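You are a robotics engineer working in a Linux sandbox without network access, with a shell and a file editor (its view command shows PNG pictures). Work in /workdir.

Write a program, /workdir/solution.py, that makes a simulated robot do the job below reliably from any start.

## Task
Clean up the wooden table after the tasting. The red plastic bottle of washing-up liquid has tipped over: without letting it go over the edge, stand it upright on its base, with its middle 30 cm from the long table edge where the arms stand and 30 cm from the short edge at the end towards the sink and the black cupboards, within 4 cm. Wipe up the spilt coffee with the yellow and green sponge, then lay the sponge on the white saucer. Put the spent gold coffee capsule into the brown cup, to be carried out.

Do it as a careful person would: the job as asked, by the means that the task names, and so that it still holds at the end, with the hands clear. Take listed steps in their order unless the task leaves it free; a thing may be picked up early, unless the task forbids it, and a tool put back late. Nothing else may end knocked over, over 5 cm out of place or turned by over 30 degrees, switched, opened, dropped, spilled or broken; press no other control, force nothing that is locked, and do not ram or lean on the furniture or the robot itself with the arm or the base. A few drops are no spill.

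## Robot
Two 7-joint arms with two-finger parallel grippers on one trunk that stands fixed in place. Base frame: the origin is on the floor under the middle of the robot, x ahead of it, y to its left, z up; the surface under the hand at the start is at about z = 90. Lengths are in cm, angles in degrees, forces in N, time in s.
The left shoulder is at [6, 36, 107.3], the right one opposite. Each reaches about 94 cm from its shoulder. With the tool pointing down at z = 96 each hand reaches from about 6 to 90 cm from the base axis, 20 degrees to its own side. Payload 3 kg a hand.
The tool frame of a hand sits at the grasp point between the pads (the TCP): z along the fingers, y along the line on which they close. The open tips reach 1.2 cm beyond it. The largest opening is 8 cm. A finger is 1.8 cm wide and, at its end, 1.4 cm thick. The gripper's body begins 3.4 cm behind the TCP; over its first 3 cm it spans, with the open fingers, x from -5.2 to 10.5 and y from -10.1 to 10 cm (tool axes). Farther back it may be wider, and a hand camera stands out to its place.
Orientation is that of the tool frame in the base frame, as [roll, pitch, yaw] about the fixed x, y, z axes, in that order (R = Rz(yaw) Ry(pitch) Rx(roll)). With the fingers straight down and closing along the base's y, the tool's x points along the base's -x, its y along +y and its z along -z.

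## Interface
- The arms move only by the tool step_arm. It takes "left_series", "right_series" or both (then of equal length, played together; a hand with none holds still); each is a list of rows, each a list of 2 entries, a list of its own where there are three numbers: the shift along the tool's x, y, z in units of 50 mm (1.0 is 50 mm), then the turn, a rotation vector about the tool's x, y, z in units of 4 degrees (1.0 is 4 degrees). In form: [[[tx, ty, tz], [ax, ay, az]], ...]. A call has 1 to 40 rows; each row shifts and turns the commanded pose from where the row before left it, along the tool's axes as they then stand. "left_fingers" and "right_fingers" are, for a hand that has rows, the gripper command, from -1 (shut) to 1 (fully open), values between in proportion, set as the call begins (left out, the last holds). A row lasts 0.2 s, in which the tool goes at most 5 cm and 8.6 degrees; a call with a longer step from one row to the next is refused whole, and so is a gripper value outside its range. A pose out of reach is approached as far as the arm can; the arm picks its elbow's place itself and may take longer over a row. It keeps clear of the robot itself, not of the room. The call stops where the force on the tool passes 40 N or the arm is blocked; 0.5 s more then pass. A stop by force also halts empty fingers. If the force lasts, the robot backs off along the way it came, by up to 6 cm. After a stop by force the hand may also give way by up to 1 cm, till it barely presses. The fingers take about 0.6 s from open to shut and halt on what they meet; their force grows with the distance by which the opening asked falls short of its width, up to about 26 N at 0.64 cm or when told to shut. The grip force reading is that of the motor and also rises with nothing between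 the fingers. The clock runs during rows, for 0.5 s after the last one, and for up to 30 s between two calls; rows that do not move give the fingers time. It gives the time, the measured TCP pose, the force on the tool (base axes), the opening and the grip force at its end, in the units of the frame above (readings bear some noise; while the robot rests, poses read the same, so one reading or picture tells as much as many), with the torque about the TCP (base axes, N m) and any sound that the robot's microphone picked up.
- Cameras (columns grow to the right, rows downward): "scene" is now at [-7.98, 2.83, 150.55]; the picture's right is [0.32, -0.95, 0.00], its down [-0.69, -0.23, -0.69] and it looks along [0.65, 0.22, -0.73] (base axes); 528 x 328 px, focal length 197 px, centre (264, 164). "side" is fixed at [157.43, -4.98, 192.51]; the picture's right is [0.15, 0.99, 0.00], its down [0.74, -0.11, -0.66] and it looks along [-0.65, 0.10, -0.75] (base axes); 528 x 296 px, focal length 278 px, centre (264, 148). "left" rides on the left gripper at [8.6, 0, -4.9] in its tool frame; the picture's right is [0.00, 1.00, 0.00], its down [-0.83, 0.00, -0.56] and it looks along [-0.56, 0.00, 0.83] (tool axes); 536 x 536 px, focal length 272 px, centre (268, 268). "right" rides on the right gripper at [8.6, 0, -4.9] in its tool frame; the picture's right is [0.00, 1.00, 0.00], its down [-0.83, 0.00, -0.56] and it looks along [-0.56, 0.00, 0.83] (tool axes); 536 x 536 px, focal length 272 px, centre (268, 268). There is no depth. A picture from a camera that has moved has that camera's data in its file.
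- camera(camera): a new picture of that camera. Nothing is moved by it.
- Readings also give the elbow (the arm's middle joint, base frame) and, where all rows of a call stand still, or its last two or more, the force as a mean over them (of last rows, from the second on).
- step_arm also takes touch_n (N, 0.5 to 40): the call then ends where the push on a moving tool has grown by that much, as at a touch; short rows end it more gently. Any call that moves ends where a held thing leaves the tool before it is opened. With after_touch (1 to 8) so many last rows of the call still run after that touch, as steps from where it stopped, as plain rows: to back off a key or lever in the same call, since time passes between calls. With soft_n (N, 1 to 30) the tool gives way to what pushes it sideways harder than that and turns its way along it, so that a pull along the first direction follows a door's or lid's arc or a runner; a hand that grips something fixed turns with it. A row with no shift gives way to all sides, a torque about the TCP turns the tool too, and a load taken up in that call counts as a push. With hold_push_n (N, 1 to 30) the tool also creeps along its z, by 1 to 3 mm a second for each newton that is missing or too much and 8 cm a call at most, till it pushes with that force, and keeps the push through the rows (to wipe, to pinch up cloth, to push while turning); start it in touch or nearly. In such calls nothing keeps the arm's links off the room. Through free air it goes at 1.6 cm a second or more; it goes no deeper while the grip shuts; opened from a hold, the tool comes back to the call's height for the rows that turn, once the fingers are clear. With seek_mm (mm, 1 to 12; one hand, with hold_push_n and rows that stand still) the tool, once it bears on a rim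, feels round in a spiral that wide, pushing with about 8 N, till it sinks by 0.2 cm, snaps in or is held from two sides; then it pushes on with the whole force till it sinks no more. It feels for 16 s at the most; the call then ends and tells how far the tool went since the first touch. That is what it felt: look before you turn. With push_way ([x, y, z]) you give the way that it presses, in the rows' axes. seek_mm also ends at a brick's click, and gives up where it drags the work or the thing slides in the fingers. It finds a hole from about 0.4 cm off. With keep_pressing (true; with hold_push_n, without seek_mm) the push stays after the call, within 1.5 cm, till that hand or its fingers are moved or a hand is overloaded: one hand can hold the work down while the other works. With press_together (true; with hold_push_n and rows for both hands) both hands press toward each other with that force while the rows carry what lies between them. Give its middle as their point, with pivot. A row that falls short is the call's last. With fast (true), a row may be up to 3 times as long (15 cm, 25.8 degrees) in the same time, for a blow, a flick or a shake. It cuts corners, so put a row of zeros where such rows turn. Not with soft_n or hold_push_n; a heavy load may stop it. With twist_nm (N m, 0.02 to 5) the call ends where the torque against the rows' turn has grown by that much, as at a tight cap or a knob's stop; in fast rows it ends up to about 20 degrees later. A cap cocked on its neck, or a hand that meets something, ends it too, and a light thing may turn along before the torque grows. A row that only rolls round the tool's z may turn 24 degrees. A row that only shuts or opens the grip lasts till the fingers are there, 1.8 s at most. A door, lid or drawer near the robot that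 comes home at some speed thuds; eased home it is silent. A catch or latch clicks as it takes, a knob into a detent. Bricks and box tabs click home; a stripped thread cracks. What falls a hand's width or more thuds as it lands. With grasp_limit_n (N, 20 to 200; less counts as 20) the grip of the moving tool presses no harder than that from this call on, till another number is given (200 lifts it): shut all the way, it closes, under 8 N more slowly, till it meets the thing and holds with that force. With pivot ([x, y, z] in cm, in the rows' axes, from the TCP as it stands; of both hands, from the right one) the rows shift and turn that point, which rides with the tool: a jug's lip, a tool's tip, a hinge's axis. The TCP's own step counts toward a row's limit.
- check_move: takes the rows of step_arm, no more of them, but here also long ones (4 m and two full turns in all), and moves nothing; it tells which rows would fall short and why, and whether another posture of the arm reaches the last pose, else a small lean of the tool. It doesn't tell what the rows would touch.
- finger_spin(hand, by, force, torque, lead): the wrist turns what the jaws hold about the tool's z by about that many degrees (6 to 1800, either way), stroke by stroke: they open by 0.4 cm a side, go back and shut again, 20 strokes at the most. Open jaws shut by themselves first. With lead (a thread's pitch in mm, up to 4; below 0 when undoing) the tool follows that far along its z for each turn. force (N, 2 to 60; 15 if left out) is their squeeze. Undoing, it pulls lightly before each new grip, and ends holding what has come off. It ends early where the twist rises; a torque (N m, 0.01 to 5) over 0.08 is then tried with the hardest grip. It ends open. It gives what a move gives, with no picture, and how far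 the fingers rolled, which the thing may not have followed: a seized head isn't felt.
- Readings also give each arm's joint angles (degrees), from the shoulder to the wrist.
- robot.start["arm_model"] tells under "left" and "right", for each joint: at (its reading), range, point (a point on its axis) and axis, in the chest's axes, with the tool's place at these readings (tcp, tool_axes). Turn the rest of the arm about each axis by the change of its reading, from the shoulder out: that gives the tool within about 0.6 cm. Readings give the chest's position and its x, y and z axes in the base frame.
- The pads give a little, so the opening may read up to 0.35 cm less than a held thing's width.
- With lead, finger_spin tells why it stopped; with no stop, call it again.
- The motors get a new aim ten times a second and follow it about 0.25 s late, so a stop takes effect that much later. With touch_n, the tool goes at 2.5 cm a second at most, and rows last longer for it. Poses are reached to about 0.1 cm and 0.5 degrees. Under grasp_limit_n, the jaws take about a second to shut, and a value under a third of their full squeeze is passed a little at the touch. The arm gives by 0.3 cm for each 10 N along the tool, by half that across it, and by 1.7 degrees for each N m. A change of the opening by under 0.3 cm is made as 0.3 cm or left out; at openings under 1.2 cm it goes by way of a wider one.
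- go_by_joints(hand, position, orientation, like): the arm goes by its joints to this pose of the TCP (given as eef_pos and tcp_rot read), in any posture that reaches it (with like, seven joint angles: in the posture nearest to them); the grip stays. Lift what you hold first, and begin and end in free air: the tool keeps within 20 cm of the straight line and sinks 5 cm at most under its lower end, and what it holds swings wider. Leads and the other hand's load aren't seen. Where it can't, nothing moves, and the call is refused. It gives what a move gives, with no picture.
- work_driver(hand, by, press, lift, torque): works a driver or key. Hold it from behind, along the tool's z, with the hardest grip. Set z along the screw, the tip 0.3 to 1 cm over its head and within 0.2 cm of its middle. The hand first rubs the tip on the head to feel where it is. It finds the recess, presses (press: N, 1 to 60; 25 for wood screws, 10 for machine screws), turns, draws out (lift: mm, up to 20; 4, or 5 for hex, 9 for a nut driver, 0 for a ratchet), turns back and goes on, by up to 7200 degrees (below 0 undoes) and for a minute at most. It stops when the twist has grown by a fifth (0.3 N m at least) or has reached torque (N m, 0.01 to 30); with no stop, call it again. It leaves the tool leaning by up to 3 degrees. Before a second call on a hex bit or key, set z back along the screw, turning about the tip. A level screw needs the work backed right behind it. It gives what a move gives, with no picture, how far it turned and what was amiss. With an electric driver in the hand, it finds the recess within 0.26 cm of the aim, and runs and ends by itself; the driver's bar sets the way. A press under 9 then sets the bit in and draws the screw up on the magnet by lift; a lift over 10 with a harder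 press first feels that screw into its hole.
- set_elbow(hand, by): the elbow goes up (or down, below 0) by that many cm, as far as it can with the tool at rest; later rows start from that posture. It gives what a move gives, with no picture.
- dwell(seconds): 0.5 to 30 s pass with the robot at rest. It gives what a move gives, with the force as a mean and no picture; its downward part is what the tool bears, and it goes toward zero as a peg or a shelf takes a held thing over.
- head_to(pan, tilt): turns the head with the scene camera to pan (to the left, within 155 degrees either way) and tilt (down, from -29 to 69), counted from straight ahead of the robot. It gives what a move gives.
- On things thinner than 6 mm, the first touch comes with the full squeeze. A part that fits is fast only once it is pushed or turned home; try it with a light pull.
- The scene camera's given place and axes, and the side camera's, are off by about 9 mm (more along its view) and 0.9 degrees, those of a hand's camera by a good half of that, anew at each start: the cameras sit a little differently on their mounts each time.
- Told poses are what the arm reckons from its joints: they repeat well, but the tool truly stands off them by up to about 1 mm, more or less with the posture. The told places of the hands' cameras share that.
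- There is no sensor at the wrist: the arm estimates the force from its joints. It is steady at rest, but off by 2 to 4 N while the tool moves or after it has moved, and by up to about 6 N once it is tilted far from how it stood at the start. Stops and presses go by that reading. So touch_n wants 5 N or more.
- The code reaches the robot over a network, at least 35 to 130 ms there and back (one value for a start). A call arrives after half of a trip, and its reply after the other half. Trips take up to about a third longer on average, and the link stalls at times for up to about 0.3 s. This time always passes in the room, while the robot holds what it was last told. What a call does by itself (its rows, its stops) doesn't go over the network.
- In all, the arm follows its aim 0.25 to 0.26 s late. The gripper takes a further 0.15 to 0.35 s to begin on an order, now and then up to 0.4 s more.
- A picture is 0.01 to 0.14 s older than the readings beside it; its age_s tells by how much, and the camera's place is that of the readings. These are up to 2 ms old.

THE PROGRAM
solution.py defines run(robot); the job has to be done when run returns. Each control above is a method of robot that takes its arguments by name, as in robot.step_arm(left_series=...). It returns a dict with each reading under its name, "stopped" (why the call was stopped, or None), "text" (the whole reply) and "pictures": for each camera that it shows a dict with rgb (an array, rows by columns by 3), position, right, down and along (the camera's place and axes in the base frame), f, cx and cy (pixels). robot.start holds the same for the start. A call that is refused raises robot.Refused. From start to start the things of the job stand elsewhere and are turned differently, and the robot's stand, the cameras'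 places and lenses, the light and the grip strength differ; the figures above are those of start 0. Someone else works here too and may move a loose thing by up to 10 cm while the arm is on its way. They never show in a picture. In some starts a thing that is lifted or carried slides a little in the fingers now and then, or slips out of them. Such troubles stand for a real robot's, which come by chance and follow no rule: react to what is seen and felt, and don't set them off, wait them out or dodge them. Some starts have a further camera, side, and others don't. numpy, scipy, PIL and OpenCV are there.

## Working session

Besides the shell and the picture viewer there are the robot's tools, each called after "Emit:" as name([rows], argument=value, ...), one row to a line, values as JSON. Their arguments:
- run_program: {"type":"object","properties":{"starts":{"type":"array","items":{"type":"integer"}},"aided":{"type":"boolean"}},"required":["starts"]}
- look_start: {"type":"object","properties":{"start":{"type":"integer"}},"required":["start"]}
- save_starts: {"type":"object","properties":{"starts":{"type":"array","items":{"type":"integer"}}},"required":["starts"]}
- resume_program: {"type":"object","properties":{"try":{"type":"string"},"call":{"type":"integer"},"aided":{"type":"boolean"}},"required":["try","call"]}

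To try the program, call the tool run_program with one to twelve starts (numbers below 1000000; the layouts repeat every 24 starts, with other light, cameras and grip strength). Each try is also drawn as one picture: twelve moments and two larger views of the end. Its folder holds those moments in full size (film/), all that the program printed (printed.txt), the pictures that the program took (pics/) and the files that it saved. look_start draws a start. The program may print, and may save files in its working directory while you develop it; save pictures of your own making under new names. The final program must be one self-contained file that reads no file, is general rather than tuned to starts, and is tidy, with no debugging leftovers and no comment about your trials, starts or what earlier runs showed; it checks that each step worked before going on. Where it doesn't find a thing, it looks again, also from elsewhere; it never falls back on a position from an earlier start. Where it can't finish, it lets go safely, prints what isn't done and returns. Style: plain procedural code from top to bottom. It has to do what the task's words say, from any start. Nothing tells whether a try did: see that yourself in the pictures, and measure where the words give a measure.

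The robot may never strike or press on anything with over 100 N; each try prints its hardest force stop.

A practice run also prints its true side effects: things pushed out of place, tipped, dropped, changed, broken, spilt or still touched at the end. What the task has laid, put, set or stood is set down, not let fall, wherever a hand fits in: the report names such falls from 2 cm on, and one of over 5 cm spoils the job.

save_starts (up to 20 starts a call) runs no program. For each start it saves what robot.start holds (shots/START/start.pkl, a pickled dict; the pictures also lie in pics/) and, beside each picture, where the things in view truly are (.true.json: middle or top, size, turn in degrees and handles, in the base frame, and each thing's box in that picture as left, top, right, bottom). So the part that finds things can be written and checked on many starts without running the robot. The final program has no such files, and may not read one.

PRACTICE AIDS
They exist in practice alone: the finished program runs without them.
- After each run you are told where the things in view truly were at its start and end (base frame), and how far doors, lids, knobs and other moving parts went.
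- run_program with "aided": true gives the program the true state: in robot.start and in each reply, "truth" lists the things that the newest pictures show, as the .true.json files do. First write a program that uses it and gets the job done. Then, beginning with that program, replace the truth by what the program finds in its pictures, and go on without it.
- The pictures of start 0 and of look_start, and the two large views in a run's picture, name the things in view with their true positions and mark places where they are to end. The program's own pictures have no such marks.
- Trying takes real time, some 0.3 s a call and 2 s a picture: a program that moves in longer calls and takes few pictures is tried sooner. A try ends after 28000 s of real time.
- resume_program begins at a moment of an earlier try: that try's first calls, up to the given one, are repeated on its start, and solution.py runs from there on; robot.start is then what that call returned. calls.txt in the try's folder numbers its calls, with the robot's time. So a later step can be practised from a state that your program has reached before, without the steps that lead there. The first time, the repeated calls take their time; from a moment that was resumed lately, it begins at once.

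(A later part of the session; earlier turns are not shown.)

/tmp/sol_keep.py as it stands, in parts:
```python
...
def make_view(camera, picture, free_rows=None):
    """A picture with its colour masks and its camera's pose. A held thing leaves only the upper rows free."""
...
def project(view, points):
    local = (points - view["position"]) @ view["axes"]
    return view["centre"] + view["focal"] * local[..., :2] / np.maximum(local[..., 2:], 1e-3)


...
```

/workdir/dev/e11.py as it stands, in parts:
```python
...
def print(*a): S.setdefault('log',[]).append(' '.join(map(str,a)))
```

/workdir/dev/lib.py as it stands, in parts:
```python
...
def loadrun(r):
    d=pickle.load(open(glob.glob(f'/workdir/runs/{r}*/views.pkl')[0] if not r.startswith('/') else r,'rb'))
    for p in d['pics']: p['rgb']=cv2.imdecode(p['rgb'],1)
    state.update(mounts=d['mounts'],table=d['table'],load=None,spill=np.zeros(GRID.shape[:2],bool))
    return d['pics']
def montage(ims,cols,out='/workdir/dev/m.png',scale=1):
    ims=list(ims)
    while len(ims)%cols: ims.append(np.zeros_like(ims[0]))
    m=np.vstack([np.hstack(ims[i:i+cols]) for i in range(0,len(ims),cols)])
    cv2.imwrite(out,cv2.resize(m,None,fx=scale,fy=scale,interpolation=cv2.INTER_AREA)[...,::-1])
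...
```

```bash
cd /workdir && sed -n 1,290p src/g_jobs.py
```

```text
# ---------------------------------------------------------------- looking round

def survey_views(variant):
    """Pictures of the table from three places for each hand. Each variant uses other places."""
    middle = table_point(*TABLE_SIZE / 2)[1] if state["table"] else 0.0
    aside, ahead = [(23, 0), (33, -3), (13, 5)][variant % 3]
    views = []
    for hand, side in zip(HANDS, (1, -1)):
        x, y, _ = shoulder(hand)
        across = np.clip(middle + side * aside - y, -50, 50)
        farthest = np.sqrt((74 + min(ahead, 0)) ** 2 - across ** 2)
        for forward, pitch in ((30 + ahead, 72), (48 + ahead, 56), (farthest, 56)):
            if travel_to(hand, np.array([x + forward, y + across, 134]), pitch):
                views.append(look(hand))
        park()
    return views


def take_stock(views, margin=1.5):
    """Finds the things, the coffee and the clutter in the survey's pictures."""
    cup = find_cup(views)
    saucer = find_saucer(views, cup)
    if not state["spill"].any():
        puddle = find_spill(views)
        state["spill"] = state["spill"] if puddle is None else puddle
    state["coffee"] = coffee_left(views)
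    elsewhere = ~ndimage.binary_dilation(state["coffee"], disc(1))
    if cup is not None:
        elsewhere &= apart(GRID, cup[0]) > CUP_RADIUS + 1
    state["capsule_in_cup"] = cup is not None and gold_in_cup(views, cup)
    state["things"] = {"cup": cup, "saucer": saucer, "sponge": find_sponge(views, saucer), "bottle": find_bottle(views),
                       "capsule": None if state["capsule_in_cup"] else find_capsule(views, elsewhere)}
    state["clutter"] = map_clutter(views, margin)
    state["views"] = views


def coffee_left(views):
    """The cells in and around the spill that still show coffee."""
    cells = ndimage.binary_dilation(state["spill"], disc(2)) & (colour_map(views, "coffee", TABLE_Z) > 0.4)
    return cells if cells.sum() * CELL ** 2 > 0.6 else np.zeros_like(cells)


def known(name):
    if state["things"][name] is None:
        raise Trouble(f"the {name} is not to be seen")
    return state["things"][name]


def look_closer(hand, name, leg):
    """Looks at a thing from close by, and returns the leg corrected by what that shows."""
    before, views = known(name), [look(hand)]
    if name == "capsule":
        now = find_capsule(views, apart(GRID, before[0]) < 4)
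    else:
        least = {"bottle": 12, "sponge": 16, "saucer": 11, "cup": 5}[name]
        now = fitted(views, name, before, np.r_[1, 1, 0, 5 * (abs(before[1][2]) > 0.9)], least)
    if now is None or apart(now[0], before[0]) > 1.5:
        raise Trouble(f"the {name} is no longer where it was")
    state["things"][name] = now
    return [compose(now, compose(inverse(before), pose)) for pose in leg]


# ---------------------------------------------------------------- taking and setting down

def grasp_leg(pose):
    """The way to a grasp along the fingers, from where the hand's camera sees the thing well."""
    return [shifted(pose, -9 * pose[1][:, 2]), pose]


def reach_around(name, options, opening):
    """Brings the fingers around a thing, up to the leg's second pose. Returns the hand and the leg, or None."""
    chosen = approach(options, opening, name)
    if chosen is None:
        return None
    hand, leg = chosen[0], look_closer(chosen[0], name, chosen[1])
    if opening < OPEN:
        set_fingers(hand, opening)
    state["way_out"] = leg[:1]
    move(hand, leg[:2], 0.5, touch_n=7)
    return hand, leg


def lift(hand, name, opening, squeeze, shift=HOVER * UP):
    """Closes the fingers on a thing and lifts it a little."""
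    set_fingers(hand, opening, squeeze)
    pose = pose_of(hand)
    state["load"] = {"name": name, "grip": compose(inverse(pose), known(name)), "from": pose}
    check_load(hand)
    state["way_out"] = []
    move(hand, [shifted(pose, UP), shifted(pose, shift)], 0.8)


def holding_at(pose):
    """The tool's pose that has the load at this pose."""
    return compose(pose, inverse(state["load"]["grip"]))


def lower_to_touch(hand, leg, early=2.0):
    """Follows a leg and goes on downwards till the load bears on something, at most so much before the leg's end."""
    state["way_out"] = leg[:1]
    stopped = follow(hand, leg + [shifted(leg[-1], -1.5 * UP)], 0.4, touch_n=6)
    check_load(hand)
    if not stopped or pose_of(hand)[0][2] > leg[-1][0][2] + early:
        raise Trouble(f"the {state['load']['name']} did not come to rest where it should")


def release(hand, way_out):
    """Opens the fingers just enough and leaves the thing where it is."""
    name, pose = state["load"]["name"], compose(pose_of(hand), state["load"]["grip"])
    set_fingers(hand, reading(hand, "grip_width") + {"bottle": 3, "sponge": 2.8, "capsule": 1}[name])
    state["things"][name], state["load"], state["way_out"] = pose, None, []
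    follow(hand, [shifted(pose_of(hand), way_out)], 1.0)


def put_back(hand):
    """Sets the load down where it was taken from or, failing that, where it is."""
    origin = state["load"]["from"]
    try:
        carry([(0, hand, [shifted(origin, HOVER * UP), origin])], *SHAPES)
    except Trouble as trouble:
        print(trouble)
    if state["load"]:
        pose = pose_of(hand)
        follow(hand, [shifted(pose, (TABLE_Z - pose[0][2]) * UP)], 0.4, touch_n=6)
        release(hand, -9 * pose[1][:, 2])


def clear_away():
    """Leaves the working hand empty and parked, whatever has happened before."""
    hand = state["working"]
    if state["load"] and state["way_out"]:
        follow(hand, state["way_out"], 1.0)
        state["way_out"] = []
    if state["load"]:
        put_back(hand)
    if state["way_out"]:
        if is_gripping(hand):
            set_fingers(hand, reading(hand, "grip_width") + 1.5)
        follow(hand, state["way_out"], 1.0)
        state["way_out"] = []
    park()


# ---------------------------------------------------------------- the bottle

def bottle_goal():
    return table_point(*BOTTLE_GOAL)


def bottle_stands():
    bottle = state["things"]["bottle"]
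    return bottle is not None and is_upright(bottle) and apart(bottle[0], bottle_goal()) < 3


def bottle_grasp(bottle, along, back, flip=0):
    """The tool across the lying bottle at this distance from its base. Unflipped, the camera is towards the cap."""
    return compose(bottle, (np.array([along, 0, back]), pointing(flip, 90)))


def lifting_options(hand, bottle):
    """The fingers only just span the bottle: they come in at its waist, centre it, and move up to its balance."""
    return [(cost, hand, grasp_leg(bottle_grasp(bottle, BOTTLE_WAIST, back)) + [bottle_grasp(bottle, along, back)])
            for cost, along, back in ((0, BOTTLE_BALANCE, 0), (1, BOTTLE_BALANCE, 0.5), (2, BOTTLE_BALANCE - 1, 0))]


def saucer_leans_on_bottle():
    """Whether a part of the lying bottle is under the tilted saucer."""
    saucer = state["things"]["saucer"]
    if saucer is None or saucer[1][2, 2] > 0.99:
        return False
    body = placed(SHAPES["bottle"], compose(inverse(saucer), known("bottle")))
    heights = body[apart(body, np.zeros(2)) < SAUCER_RADIUS, 2]
    return len(heights) > 0 and heights.mean() < -0.4


def place_beside_saucer():
    """The bottle's pose once it is drawn sideways from under the saucer, which then settles where it lies."""
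    position, axes = known("bottle")
    away = level(heading_of(axes[:, 1])) * np.sign((position - known("saucer")[0]) @ axes[:, 1])
    return position + 10 * away + 0.4 * axes[:, 0], axes


def place_with_room(hand):
    """The nearest pose that the lying bottle can slide to, and where the hand has room to lift it."""
    (position, axes), field = known("bottle"), clearance_field("bottle")
    arm = BOTTLE_BALANCE * axes[:, 0]

    def slid(shift, spin):
        return position + shift + arm - turn(spin * UP) @ arm, turn(spin * UP) @ axes

    for distance, spin, heading in itertools.product((3, 8, 13, 18), (0, 30, -30, 60, -60), range(0, 360, 45)):
        shift = distance * level(heading)
        way = np.array([placed(SHAPES["bottle"][::53], slid(part * shift, part * spin)) for part in (0.4, 0.7, 1)])
        free = on_table(way, 4).all() and clearance(field, way).min() > 0 and not state["coffee"][cells_of(way[-1])].any()
        if free and all(any(feasible(lifting_options(hand, slid(shift, spin + off))[:1], hand_points(OPEN), field - 2))
                        for off in (-12, 12)):
            return slid(shift, spin)
    raise Trouble("there is no room to lift the bottle")


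def slide_bottle(place):
    """Slides the lying bottle over the table, by its waist or else by its tip."""
    for along, opening, back in ((BOTTLE_WAIST, OPEN, 0.1), (BOTTLE_TIP, 3.2, 0.4)):
        options = [(flip / 360 + (hand == "left") / 2, hand,
                    grasp_leg(bottle_grasp(known("bottle"), along, back, flip)) + [bottle_grasp(place, along, back, flip)])
                   for hand in HANDS for flip in (0, 180)]
        roomy = [option for option in rank(options, hand_points(opening), clearance_field("bottle")) if option[0] < 4]
        reached = reach_around("bottle", roomy, opening)
        if reached:
            hand, leg = reached
            set_fingers(hand, 0)
            if not is_gripping(hand):
                raise Trouble("the fingers missed the bottle")
            state["way_out"] = grasp_leg(leg[2])[:1]
            follow(hand, leg[2:], 0.4, touch_n=20)
            set_fingers(hand, opening)
            state["way_out"] = grasp_leg(pose_of(hand))[:1]
            return
    raise Trouble("there is no room to take hold of the bottle")


def move_standing_bottle(hand):
    """Carries the bottle by its cap from where it stands to its place."""
    cap = known("bottle")[0] + (BOTTLE_COLLAR + 0.9) * UP
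    options = [(abs(off) / 90, hand, grasp_leg((cap, pointing(bearing(hand, cap) + off, 90)))) for off in range(-90, 91, 45)]
    if not reach_around("bottle", options, OPEN):
        raise Trouble("there is no room to take hold of the bottle")
    lift(hand, "bottle", 0, 200)
    tool = holding_at((bottle_goal(), known("bottle")[1]))
    lower_to_touch(hand, carry([(0, hand, [shifted(tool, HOVER * UP), tool])]), early=np.inf)
    release(hand, 6 * UP)


def swing_of(grip):
    """By how much the held bottle's cap is tilted back towards the hand."""
    return np.degrees(np.arctan2(-grip[1][2, 0], grip[1][0, 0]))


def bottle_has_swung(hand):
    """Looks how the bottle sits in the fingers, and tells whether the hand has to make up for a change."""
    before = state["load"]["grip"]
    now = find_bottle_in_hand(look(hand), pose_of(hand), before)
    if now is None:
        return False
    swung = abs(swing_of(now) - swing_of(before)) > 3.5 and -now[0][0] < BOTTLE_SHOULDER  # from there on it hangs plumb
    if swung or np.linalg.norm(now[0] - before[0]) > 1:
        state["load"]["grip"] = now
    return swung


def gliding_options(hand):
    """Ways to turn the lying bottle over its place, till the wrist is across the arm, and bring its base there."""
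    goal, (base, axes) = bottle_goal(), compose(pose_of(hand), state["load"]["grip"])
    options = []
    for off in range(70, 181, 10):
        turned = turn((bearing(hand, goal) + off - heading_of(axes[:, 0])) * UP) @ axes
        tool = holding_at((at_height(goal, base[2]), turned))
        options.append((abs(off - 80) / 20, hand, [(at_height(goal, tool[0][2]), tool[1]), tool]))
    return options


def standing_options(hand):
    """Ways to stand the held bottle on its place, best with the wrist turned across the arm."""
    goal, grip = bottle_goal(), state["load"]["grip"]
    pitch = max(swing_of(grip), -7)  # any lower, the wrist would meet the table
    options = []
    for off in range(30, 91, 10):
        axes = pointing(bearing(hand, goal) + off, pitch)
        tool = goal - axes @ grip[0], axes
        options.append((abs(off - 60) / 20, hand, [shifted(tool, HOVER * UP), tool]))
    return options


def stand_bottle():
    hand = "right"  # the bottle's place is at that arm's end of the table
    if is_upright(known("bottle")):
        return move_standing_bottle(hand)
    if saucer_leans_on_bottle():
        return slide_bottle(place_beside_saucer())
    reached = reach_around("bottle", lifting_options(hand, known("bottle")), OPEN)
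    if not reached:
        return slide_bottle(place_with_room(hand))
    set_fingers(hand, 0)
    set_fingers(hand, OPEN)
    state["way_out"] = grasp_leg(reached[1][2])[:1]
    move(hand, reached[1][2:], 0.5, touch_n=10)
    lift(hand, "bottle", 0, 200, 3 * UP + 1.3 * at_height(known("bottle")[1][:, 0], 0))
    bottle_has_swung(hand)
    # It travels and turns lying low, where a slip does little harm, and is raised only over its place.
    move(hand, carry(gliding_options(hand))[1:])
```

```bash
cd /workdir && sed -n 290,540p src/g_jobs.py; cat dev/ed.py dev/knock.py dev/reg.py dev/lib.py dev/debug.py
```

```text
    move(hand, carry(gliding_options(hand))[1:])
    bottle_has_swung(hand)
    for _ in range(3):
        carry(standing_options(hand))
        if not bottle_has_swung(hand):
            break
    hanging = compose(pose_of(hand), state["load"]["grip"])[0][2] - TABLE_Z
    lower_to_touch(hand, [pose_of(hand), shifted(pose_of(hand), -max(hanging, HOVER) * UP)], early=np.inf)
    back = -level(heading_of(pose_of(hand)[1][:, 2]))
    release(hand, 7 * UP + 0.7 * back)  # up to where it narrows, as the open fingers may still touch its sides
    follow(hand, [shifted(pose_of(hand), 8 * back)], 1.0)


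# ---------------------------------------------------------------- the coffee and the sponge

def coffee_is_wiped():
    return state["spill"].any() and not state["coffee"].any()


def sponge_is_on_saucer():
    sponge, saucer = state["things"]["sponge"], state["things"]["saucer"]
    return sponge is not None and saucer is not None and apart(sponge[0], saucer[0]) < 2.5


def sponge_grasps(hands):
    """Across the sponge's width, with the fingers straight down or leaning along its length."""
    options = []
    for hand, flip, lean in itertools.product(hands, (0, 180), (0, -12, 12, -24, 24)):
        tool = compose(known("sponge"), (-UP, pointing(flip, 90 + lean)))
        stretch = max(apart(shoulder(hand), place) for place in (tool[0], known("saucer")[0]))
        options.append((abs(lean) / 12 + stretch / 20, hand, grasp_leg(tool)))
    return options


def turn_cost(hand, tool):
    """Grows with how far the wrist has to roll, which may be the long way round."""
    return abs(usual_posture(hand, tool)[6] - reading(hand, "joint angles")[6]) / 150


def wiping_options(hand):
    """Overlapping lanes across the coffee, with the sponge's long side leading."""
    options = []
    for heading, overshoot in itertools.product(range(0, 360, 15), (2.5, 1.0, -0.5)):
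        axes = turn(heading * UP)
        cells = at_height(GRID[state["coffee"]], TABLE_Z + SPONGE_SIZE[2]) @ axes
        (near, right, z), (far, left, _) = cells.min(0), cells.max(0)
        half = max((far - near) / 2 - 1.5, 0.5)
        lanes = (near + far) / 2 + np.linspace(-half, half, 2 + int(half / 1.5))
        ends = [right - overshoot, left + overshoot]
        leg = [holding_at((axes @ [lane, end, z], axes))
               for count, lane in enumerate(lanes) for end in ends[::(-1) ** count]]
        options.append((turn_cost(hand, leg[0]) - 0.4 * overshoot, hand, [shifted(leg[0], HOVER * UP)] + leg))
    return options


def inspecting_options(hand):
    """Poses from which the hand's camera sees the whole spill past the sponge."""
    middle = at_height(GRID[state["spill"]].mean(0), TABLE_Z + 9)
    poses = [(middle - 13 * level(heading), pointing(heading, 58)) for heading in range(0, 360, 15)]
    return [(turn_cost(hand, pose), hand, [pose]) for pose in poses]


def wipe(hand):
    leg = carry(wiping_options(hand))
    lower_to_touch(hand, leg[:2])
    state["way_out"] = []
    depth = (pose_of(hand)[0][2] - leg[1][0][2]) * UP
    stopped = follow(hand, [shifted(pose, depth) for pose in leg[2:]], 1.2, hold_push_n=6,
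                     push_way=(-UP @ leg[1][1]).tolist())
    move(hand, [shifted(pose_of(hand), HOVER * UP)], 1.0)
    if stopped:
        raise Trouble(f"the wiping was stopped ({stopped})")
    carry(inspecting_options(hand))
    state["coffee"] = coffee_left([look(hand)])


def laying_options(hand):
    """Ways to lay the held sponge in the middle of the saucer, after a look at it from beside."""
    options = []
    for heading in range(0, 360, 15):
        tool = holding_at((at_height(known("saucer")[0], TABLE_Z + SPONGE_SIZE[2] + 1), turn(heading * UP)))
        above = shifted(tool, 4.5 * UP)
        options.append((turn_cost(hand, tool), hand, [shifted(above, -4 * at_height(tool[1][:, 0], 0)), above, tool]))
    return options


def wipe_and_lay_sponge():
    if not state["spill"].any():
        raise Trouble("the spilt coffee is not to be seen")
    reached = reach_around("sponge", sponge_grasps(HANDS), 7.8)
    if not reached:
        raise Trouble("there is no room to take hold of the sponge")
    hand = reached[0]
    lift(hand, "sponge", 4.2, 200)
    for _ in range(4):
        if state["coffee"].any():
            wipe(hand)
    leg = look_closer(hand, "saucer", carry(laying_options(hand), "saucer"))
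    move(hand, leg[1:2])
    lower_to_touch(hand, leg[1:])
    release(hand, 6 * UP)


# ---------------------------------------------------------------- the capsule

def capsule_grasps(hands, foot):
    options = []
    for hand, pitch, off in itertools.product(hands, (80, 70, 62, 55, 48), range(-180, 180, 6)):
        tool = at_height(foot, TABLE_Z + 2), pointing(bearing(hand, foot) + off, pitch)
        options.append((abs(pitch - 66) / 30 + abs(off) / 90, hand, grasp_leg(tool)))
    return options


def cup_hands():
    """The hands that reach into the cup."""
    rim = known("cup")[0]
    return [hand for hand in HANDS
            if spare_reach(hand, (rim - 2.2 * level(bearing(hand, rim)), pointing(bearing(hand, rim), 40))) > 0.4]


def capsule_is_at_hand():
    """False where the capsule lies beyond the hand that would have to bring it to the cup."""
    if state["things"]["capsule"] is None or state["things"]["cup"] is None or not cup_hands():
        return True
    options = capsule_grasps(cup_hands(), known("capsule")[0])
    return any(feasible(options, hand_points(5.6), clearance_field("capsule")))


def take_capsule(hands):
    reached = reach_around("capsule", capsule_grasps(hands, known("capsule")[0]), 5.6)
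    if not reached:
        raise Trouble("there is no room to take hold of the capsule")
    lift(reached[0], "capsule", 0, 20)
    return reached[0]


def pass_capsule_over():
    """Sets the capsule down on a free spot that both hands reach."""
    hand = take_capsule(HANDS)
    spots = at_height(GRID[::6, ::6].reshape(-1, 2), TABLE_Z)
    stretch = np.max([apart(spots, shoulder(either)) for either in HANDS], 0)
    room = clearance(clearance_field(), spots[:, None])
    free = on_table(spots, 15) & (room > 5) & (stretch < 82) & (apart(spots, bottle_goal()) > 22)
    if state["spill"].any():
        free &= apart(spots, GRID[state["spill"]].mean(0)) > 22
    options = []
    for spot, cost in zip(spots[free], (apart(spots, known("cup")[0]) / 20 - room / 3)[free]):
        for heading in range(0, 360, 30):
            tool = holding_at((spot, turn(heading * UP)))
            options.append((cost + turn_cost(hand, tool), hand, [shifted(tool, HOVER * UP), tool]))
    lower_to_touch(hand, carry(options))
    release(hand, -6 * pose_of(hand)[1][:, 2])


def dropping_options(hand):
    """Ways to bring the held capsule into the cup, the better the deeper it gets."""
    rim = known("cup")[0]
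    shape = hand_points(reading(hand, "grip_width") + 1)
    middle = placed(CAPSULE_HEIGHT / 2 * UP, state["load"]["grip"])
    options = []
    for pitch, off in itertools.product((88, 78, 68, 60, 53, 47, 42, 37), range(-60, 61, 6)):
        heading = bearing(hand, rim) + off
        axes = pointing(heading, pitch)
        for ahead, aside in itertools.product((1.5, 0.7, 0, -0.7, -1.4, -2), (0, -1.2, 1.2)):
            position = at_height(rim + ahead * level(heading) + aside * level(heading + 90) - axes @ middle, 0)
            points = placed(shape, (position, axes))
            position[2] = TABLE_Z + np.max(np.interp(apart(points, rim), *CUP_SECTION.T) - points[:, 2])
            lowest = (position + axes @ middle)[2]
            if lowest < rim[2] + 0.5:
                above = position + (rim[2] + 3 - lowest) * UP, axes
                options.append((0.7 * (lowest - TABLE_Z) + 0.3 * np.hypot(ahead, aside) + abs(off) / 60, hand,
                                [shifted(above, -5 * level(heading)), above, (position, axes)]))
    return options


def put_capsule_in_cup():
    if not cup_hands():
        raise Trouble("the cup is out of reach")
    hand = take_capsule(cup_hands())
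    leg = look_closer(hand, "cup", carry(dropping_options(hand), "cup"))
    move(hand, leg[1:2], 1.5)
    state["way_out"] = leg[1:2]
    follow(hand, leg[1:], 0.4, touch_n=6)
    check_load(hand)
    look_closer(hand, "cup", leg)
    if pose_of(hand)[0][2] > leg[2][0][2] + 1.5:
        raise Trouble("the capsule did not get into the cup")
    release(hand, leg[1][0] - leg[2][0])
    follow(hand, leg[:1])


# ---------------------------------------------------------------- the whole job

# Each step: what is wrong while it is open, how to tell that it is done, and how to do it.
STEPS = [
    ("the capsule is beyond the hand that reaches the cup", capsule_is_at_hand, pass_capsule_over),
    ("the bottle does not stand on its place", bottle_stands, stand_bottle),
    ("the coffee is not wiped up or the sponge is not on the saucer",
     lambda: coffee_is_wiped() and sponge_is_on_saucer(), wipe_and_lay_sponge),
    ("the capsule is not in the cup", lambda: state["capsule_in_cup"], put_capsule_in_cup),
]
TRIES = 8


def begin(robot):
    """Finds the table and how the hands' cameras sit. Returns the first survey's pictures, or None."""
    start = robot.start
    state.update(
        robot=robot, readings=dict(start), mounts={hand: np.zeros(6) for hand in HANDS},
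        arms={hand: {key: np.array(value, float) for key, value in start["arm_model"][hand].items()} for hand in HANDS},
        chest=(np.array(start["chest position"], float), np.array(start["chest axes"], float).T),
        things=dict.fromkeys(SHAPES), clutter=np.full(GRID.shape[:2], TABLE_Z), spill=np.zeros(GRID.shape[:2], bool),
        load=None, opening=OPEN, working="right", way_out=[])
    first = [make_view(camera, start["pictures"][camera]) for camera in HANDS]
    state["table"] = find_table(first + [make_view("scene", start["pictures"]["scene"])])
    for variant in range(3):
        views = survey_views(variant)
        state["table"] = find_table(views) if views else None
        if state["table"]:
            calibrate_mounts(first + views)
            state["table"] = find_table(views) or state["table"]
            return views
    return None


def run(robot):
    views = begin(robot)
    if views is None:
        print("Not done: the table is not to be seen.")
        return
    take_stock(views)
    tries = [0] * len(STEPS)
    variant = 0
    while True:
        step = next((step for step, (_, done, _) in enumerate(STEPS) if tries[step] < TRIES and not done()), None)
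        if step is None:
            break
        tries[step] += 1
        try:
            STEPS[step][2]()
            variant = 0
        except (Trouble, robot.Refused) as trouble:
            print(f"Looking again: {trouble}.")
            variant += 1
        clear_away()
        take_stock(survey_views(variant) or state["views"], 1.5 if variant < 4 else 0)
    undone = [wrong for wrong, done, _ in STEPS if not done()]
    print("Not done: " + "; ".join(undone) + "." if undone else "All done.")
def sub(p,old,new):
    p='/workdir/'+p; s=open(p).read(); assert s.count(old)==1,(p,s.count(old),old); open(p,'w').write(s.replace(old,new))
def between(p,a,b,new):
    p='/workdir/'+p; s=open(p).read(); i=s.index(a); j=s.index(b,i) if b else len(s); open(p,'w').write(s[:i]+new+s[j:])
A,B,C,D,E,F,G=['src/'+x+'.py' for x in 'a_head b_views c_things d_clear e_arm f_move g_jobs'.split()]

_k = [0]
def knock():
    hand = take_capsule(cup_hands())
    _k[0] += 1
    p, R = pose_of(hand)
    h = heading_of(R[:, 0] + R[:, 2])
    pitch = np.degrees(np.arctan2(-R[2, 2], R[2, 0]))
    back = -6 * level(bearing(hand, p)) * (apart(p, shoulder(hand)) > 68)
    R2 = turn((40 * _k[0]) * UP) @ R @ turn([0, -60, 0])
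    if _k[0] % 2 == 0: R2 = R @ turn([0, -45, 0]) @ turn([25, 0, 0])
    follow(hand, [(p + 3 * UP + back, R), (p + 4 * UP + back, R2)])
    release(hand, 6 * UP)
STEPS[:] = [("knock", lambda: _k[0] >= 3, knock), STEPS[3]]
# regression of the survey finders against truth: reg.py RUNGLOB
exec(open('/workdir/dev/lib.py').read())
import os
src=open('/workdir/src/c_things.py').read(); i=src.index('def find_bottle(views)'); j=src.index('def find_bottle_in_hand')
exec(src[i:j].replace('    score, pose = max(fits','    state["fits"]=[f[0] for f in fits]\n    score, pose = max(fits'))
N={'bottle':'washing-up liquid','sponge':'sponge','saucer':'saucer','cup':'coffee cup','capsule':'coffee capsule'}
for d in sorted(sum([glob.glob('/workdir/runs/'+g+'*/views.pkl') for g in sys.argv[1:]],[])):
    P=loadrun(d); i=0; out=[]; k=0; seen=set()
    while i<len(P):
        j=i
        while j<len(P) and toolpose(P[j])[0][2]>132 and j-i<6: j+=1
        if j==i: i+=1; continue
        T=P[j-1]['truth']; key=(str([T[n]['centre'] for n in N.values() if n in T]),tuple(np.round(P[i]['position'])))
        V=[make_view(p['cam'],p) for p in P[i:j]]; i0,i=i,j
        if key in seen: continue
        seen.add(key); state['fits']=[0,0]; take_stock(V); msg=[]
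        for n,t in N.items():
            p=state['things'][n]
            if t not in T: continue
            c=np.array(T[t]['centre'])
            if n=='capsule':
                inside=apart(c,T['coffee cup']['centre'])<4.5
                if inside!=state['capsule_in_cup']: msg.append('INCUP %s'%inside)
                if inside: continue
            if p is None: msg.append(n+' NONE'); continue
            e=apart(p[0]+(11.25*p[1][:,0] if n=='bottle' else 0),c)
            if n=='bottle' and is_upright(p)!=(c[2]>100): msg.append('UPRIGHT wrong')
            if e>(1.7 if n=='cup' else 0.7): msg.append('%s %.1f'%(n,e))
        f=state['fits']; out.append('%d:%s%.0f/%.0f %s'%(i0,'' if j-i0==6 else 'n%d '%(j-i0),f[0],max(f[1:]),','.join(msg)))
    print(d.split('/')[-2],' | '.join(out),flush=True)
import sys,glob,pickle,time
exec(''.join(open(f).read() for f in sorted(glob.glob('/workdir/src/[a-g]_*.py'))))
np.set_printoptions(precision=2,suppress=True,linewidth=250)
def loadrun(r):
    d=pickle.load(open(glob.glob(f'/workdir/runs/{r}*/views.pkl')[0] if not r.startswith('/') else r,'rb'))
    for p in d['pics']: p['rgb']=cv2.imdecode(p['rgb'],1)
    state.update(mounts=d['mounts'],table=d['table'],load=None,spill=np.zeros(GRID.shape[:2],bool))
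    return d['pics']
def montage(ims,cols,out='/workdir/dev/m.png',scale=1):
    ims=list(ims)
    while len(ims)%cols: ims.append(np.zeros_like(ims[0]))
    m=np.vstack([np.hstack(ims[i:i+cols]) for i in range(0,len(ims),cols)])
    cv2.imwrite(out,cv2.resize(m,None,fx=scale,fy=scale,interpolation=cv2.INTER_AREA)[...,::-1])
def toolpose(p):
    R=np.array([p['right'],p['down'],p['along']]).T
    C=np.array([[0,1,0],[-0.829,0,-0.559],[-0.559,0,0.829]]).T
    A=R@C.T
    return np.array(p['position'])-A@[8.6,0,-4.9],A
def setup(r,i0,n=6,spill=None):
    P=loadrun(r); ST=pickle.load(open('/workdir/shots/0/start.pkl','rb'))
    state.update(arms={hand: {key: np.array(value, float) for key, value in ST["arm_model"][hand].items()} for hand in HANDS},chest=(np.array(ST['chest position']),np.eye(3)),working=None,way_out=[],opening=8)
    V=[make_view(p['cam'],p) for p in P[i0:i0+n]]; take_stock(V); return P,V
def heightmap(out='/workdir/dev/m.png'):
    H=np.maximum(state['clutter'],thing_heights(SHAPES))-90
    im=cv2.applyColorMap(np.clip(H*12,0,255).astype(np.uint8),cv2.COLORMAP_TURBO); im[~on_table(GRID)]//=3
    cv2.imwrite(out,cv2.resize(im[::-1,::-1],None,fx=2,fy=2,interpolation=cv2.INTER_NEAREST))


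# ================================================================ DEBUG
import pickle, time
np.set_printoptions(precision=1, suppress=True, linewidth=220)
_log = open("log.txt", "w")
_truth = {}
_pics = []
def _say(*a):
    print(*a, file=_log, flush=True)
def _desc(h):
    p, R = pose_of(h)
    return "%s %s p%.0f h%.0f w%.1f g%.1f F%s" % (h[0], p, np.degrees(np.arctan2(-R[2, 2], R[2, 0])), heading_of(R[:, 0] + R[:, 2]), reading(h, "grip_width"), reading(h, "finger_force"), reading(h, "force"))
_command = command
_n = [0]
def command(name, **k):
    _n[0] += 1
    try:
        r = _command(name, **k)
    except Exception as e:
        _say(_n[0], name, "REFUSED", str(e)[:300]); raise
    t = r.get("truth")
    if t:
        for x in (t["things"] if isinstance(t, dict) else t): _truth[x["name"]] = x
    h = k.get("hand") or k.get("camera") or ("left" if "left_series" in k else "right")
    if name == "camera":
        pic = dict(r["pictures"][h]); pic["rgb"] = np.asarray(pic["rgb"]); pic["cam"] = h; pic["call"] = _n[0]; pic["truth"] = dict(_truth)
        _pics.append(pic); _say(_n[0], "camera", h, "pic", len(_pics) - 1)
    elif name == "check_move":
        _say(_n[0], name, r["text"][:200].replace("\n", " ") if "fall short" in r["text"] else "ok")
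    else:
        extra = {a: (len(b) if "series" in a else b) for a, b in k.items() if a not in ("hand", "position", "orientation", "like", "push_way")}
        _say(_n[0], "t%.0f" % r["clock"], name[:4], " ".join("%s=%s" % (a.split("_")[-1] if "series" in a or "fingers" in a else a[:5], round(b, 2)) for a, b in extra.items()), _desc(h), "STOP " + r["stopped"][8:].split(";")[0].replace("the force on the tool changed by as much as was asked", "touch") if r.get("stopped") else "", [l for l in r["text"].split("\n") if "sound" in l or "heard" in l or "microphone" in l] or "")
    return r
def _wrap(name, show=lambda a, r: ""):
    f = globals()[name]
    def g(*a, **k):
        _say("  >", name); t0 = time.process_time()
        try:
            r = f(*a, **k)
        except Trouble as e:
            _say("  ! ", name, e); raise
        _say("  <", name, "%.1fs" % (time.process_time() - t0), show(a, r))
        return r
    globals()[name] = g
def _things(*a):
    out = []
    for n, p in state["things"].items():
        out.append("%s %s" % (n, None if p is None else "%s x%s z%s" % (p[0], p[1][:, 0].round(2).tolist(), p[1][:, 2].round(2).tolist())))
    return "\n      ".join([""] + out + ["coffee %.1f in_cup %s goal %s" % (state["coffee"].sum() / 4, state["capsule_in_cup"], bottle_goal())] +
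                           ["T %s %s yaw %s tilt %s" % (n, x["centre"], x.get("yaw"), x.get("tilt")) for n, x in _truth.items() if any(w in n for w in ("sauc", "cup", "spon", "caps", "wash"))])
_wrap("take_stock", _things)
_wrap("look_closer", lambda a, r: "%s %s shift %s" % (a[1], state["things"][a[1]][0], (r[-1][0] - a[2][-1][0]).round(2).tolist()))
_wrap("bottle_has_swung", lambda a, r: "%s grip %s swing %.1f base %s up%s" % (r, state["load"]["grip"][0], swing_of(state["load"]["grip"]), compose(pose_of(a[0]), state["load"]["grip"])[0], compose(pose_of(a[0]), state["load"]["grip"])[1][:, 0].round(3).tolist()))
_wrap("wipe", lambda a, r: "coffee %.1f" % (state["coffee"].sum() / 4))
for _f in ("approach", "carry", "clear_away", "lower_to_touch", "release", "put_back", "slide_bottle", "place_with_room", "move_standing_bottle", "make_way"): _wrap(_f)
_fit = fit_outline
def fit_outline(views, name, pose, slack):
    a, p = _fit(views, name, pose, slack)
    if len(views) == 1:
        colour, miss, middle, reach = OUTLINES[name]
        _say("    fit", name, "agreed %.1f of %.1f" % (a, outline_rays(views[0], colour, pose[0] + middle * pose[1][:, 0], reach)[:, 6].sum()))
    return a, p
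_fbh = find_bottle_in_hand
def find_bottle_in_hand(*a):
    g = _fbh(*a); _say("    in hand", g and "%s swing %.1f" % (g[0], swing_of(g))); return g
_run = run
def run(robot):
    try:
        _run(robot)
    finally:
        for p in _pics: p["rgb"] = cv2.imencode(".png", p["rgb"])[1]
        pickle.dump({"pics": _pics, "mounts": state["mounts"], "table": state["table"], "truth": _truth}, open("views.pkl", "wb"))
        print("clock %.0f calls %d" % (state["readings"]["clock"], _n[0]))
```

```bash
cd /workdir && cat > dev/t30.py <<'EOF'
exec(open('/workdir/dev/lib.py').read())
P=loadrun('033_start1/'[:-1]) if False else loadrun('/workdir/runs/033_start1/views.pkl')
print(len(P))
ims=[]
for i in range(len(P)-18,len(P)):
    p=P[i]; v=make_view(p['cam'],p); t=p['truth']['coffee capsule']
    c=np.array(t['centre']); px=project(v,c)
    print(i,p['cam'],t,px)
    if 20<px[0]<516 and 20<px[1]<516:
        x,y=np.rint(px).astype(int); cr=v['rgb'][y-20:y+20,x-20:x+20]
        m=np.zeros_like(cr); m[v['gold'][y-20:y+20,x-20:x+20]]=(255,200,0); m[v['wood'][y-20:y+20,x-20:x+20]]=(120,80,40)
        ims+= [cv2.resize(cr,(160,160),interpolation=cv2.INTER_NEAREST),cv2.resize(m,(160,160),interpolation=cv2.INTER_NEAREST)]
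        print('   ',cr[19:22,19:22].reshape(-1,3).mean(0), cr[0,:].mean(0))
montage(ims,8)
EOF
python3 dev/t30.py
```

```text
104
86 left {'name': 'coffee capsule', 'centre': [57.6, 21.3, 91.3], 'size': [3.7, 3.7, 2.6], 'yaw': -179.0, 'tilt': 180, 'foot_top_z': [90.0, 92.6]} [347.92  85.11]
    [255.   254.11 135.11] [221.35 164.25  75.8 ]
87 left {'name': 'coffee capsule', 'centre': [57.6, 21.3, 91.3], 'size': [3.7, 3.7, 2.6], 'yaw': -179.0, 'tilt': 180, 'foot_top_z': [90.0, 92.6]} [340.77 267.57]
    [248.56 244.78 207.33] [196.95 146.47  73.53]
88 left {'name': 'coffee capsule', 'centre': [57.6, 21.3, 91.3], 'size': [3.7, 3.7, 2.6], 'yaw': -179.0, 'tilt': 180, 'foot_top_z': [90.0, 92.6]} [341.04 404.73]
    [171.44 123.89  38.78] [186.15 136.7   59.55]
89 right {'name': 'coffee capsule', 'centre': [57.6, 21.3, 91.3], 'size': [3.7, 3.7, 2.6], 'yaw': -179.0, 'tilt': 180, 'foot_top_z': [90.0, 92.6]} [191.36 -42.69]
90 right {'name': 'coffee capsule', 'centre': [57.6, 21.3, 91.3], 'size': [3.7, 3.7, 2.6], 'yaw': -179.0, 'tilt': 180, 'foot_top_z': [90.0, 92.6]} [120.48 190.89]
    [140.67 105.22  33.  ] [158.2  121.03  54.25]
91 right {'name': 'coffee capsule', 'centre': [57.6, 21.3, 91.3], 'size': [3.7, 3.7, 2.6], 'yaw': -179.0, 'tilt': 180, 'foot_top_z': [90.0, 92.6]} [ 64.32 322.78]
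    [119.    88.22  28.33] [166.07 128.85  58.1 ]
92 left {'name': 'coffee capsule', 'centre': [57.6, 21.3, 91.3], 'size': [3.7, 3.7, 2.6], 'yaw': -179.0, 'tilt': 180, 'foot_top_z': [90.0, 92.6]} [448.27 129.58]
    [244.89 186.78  63.56] [202.53 149.95  67.88]
93 left {'name': 'coffee capsule', 'centre': [57.6, 21.3, 91.3], 'size': [3.7, 3.7, 2.6], 'yaw': -179.0, 'tilt': 180, 'foot_top_z': [90.0, 92.6]} [396.72 278.3 ]
    [254.89 252.44 191.67] [199.07 147.    72.08]
94 left {'name': 'coffee capsule', 'centre': [57.6, 21.3, 91.3], 'size': [3.7, 3.7, 2.6], 'yaw': -179.0, 'tilt': 180, 'foot_top_z': [90.0, 92.6]} [379.99 401.83]
    [227.22 169.    57.22] [101.5   79.1   43.38]
95 right {'name': 'coffee capsule', 'centre': [57.6, 21.3, 91.3], 'size': [3.7, 3.7, 2.6], 'yaw': -179.0, 'tilt': 180, 'foot_top_z': [90.0, 92.6]} [ 83.87 -89.59]
96 right {'name': 'coffee capsule', 'centre': [57.6, 21.3, 91.3], 'size': [3.7, 3.7, 2.6], 'yaw': -179.0, 'tilt': 180, 'foot_top_z': [90.0, 92.6]} [ 59.32 181.99]
    [117.11  87.22  26.78] [165.1  125.15  55.02]
97 right {'name': 'coffee capsule', 'centre': [57.6, 21.3, 91.3], 'size': [3.7, 3.7, 2.6], 'yaw': -179.0, 'tilt': 180, 'foot_top_z': [90.0, 92.6]} [ 17.49 336.32]
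98 left {'name': 'coffee capsule', 'centre': [57.6, 21.3, 91.3], 'size': [3.7, 3.7, 2.6], 'yaw': -179.0, 'tilt': 180, 'foot_top_z': [90.0, 92.6]} [257.97 121.74]
    [254.78 254.56 192.78] [213.88 158.35  75.  ]
99 left {'name': 'coffee capsule', 'centre': [57.6, 21.3, 91.3], 'size': [3.7, 3.7, 2.6], 'yaw': -179.0, 'tilt': 180, 'foot_top_z': [90.0, 92.6]} [289.05 291.42]
    [254.89 246.11 149.33] [202.05 150.9   74.83]
100 left {'name': 'coffee capsule', 'centre': [57.6, 21.3, 91.3], 'size': [3.7, 3.7, 2.6], 'yaw': -179.0, 'tilt': 180, 'foot_top_z': [90.0, 92.6]} [305.62 398.09]
    [139.67  98.11  29.33] [168.3  121.95  51.  ]
101 right {'name': 'coffee capsule', 'centre': [57.6, 21.3, 91.3], 'size': [3.7, 3.7, 2.6], 'yaw': -179.0, 'tilt': 180, 'foot_top_z': [90.0, 92.6]} [241.83  40.64]
    [174.89 136.22  45.56] [143.9  110.45  47.35]
102 right {'name': 'coffee capsule', 'centre': [57.6, 21.3, 91.3], 'size': [3.7, 3.7, 2.6], 'yaw': -179.0, 'tilt': 180, 'foot_top_z': [90.0, 92.6]} [160.99 229.35]
    [184.22 143.    48.56] [156.25 120.1   55.83]
103 right {'name': 'coffee capsule', 'centre': [57.6, 21.3, 91.3], 'size': [3.7, 3.7, 2.6], 'yaw': -179.0, 'tilt': 180, 'foot_top_z': [90.0, 92.6]} [124.26 299.03]
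    [141.67 106.56  34.89] [153.3  117.45  54.  ]
```

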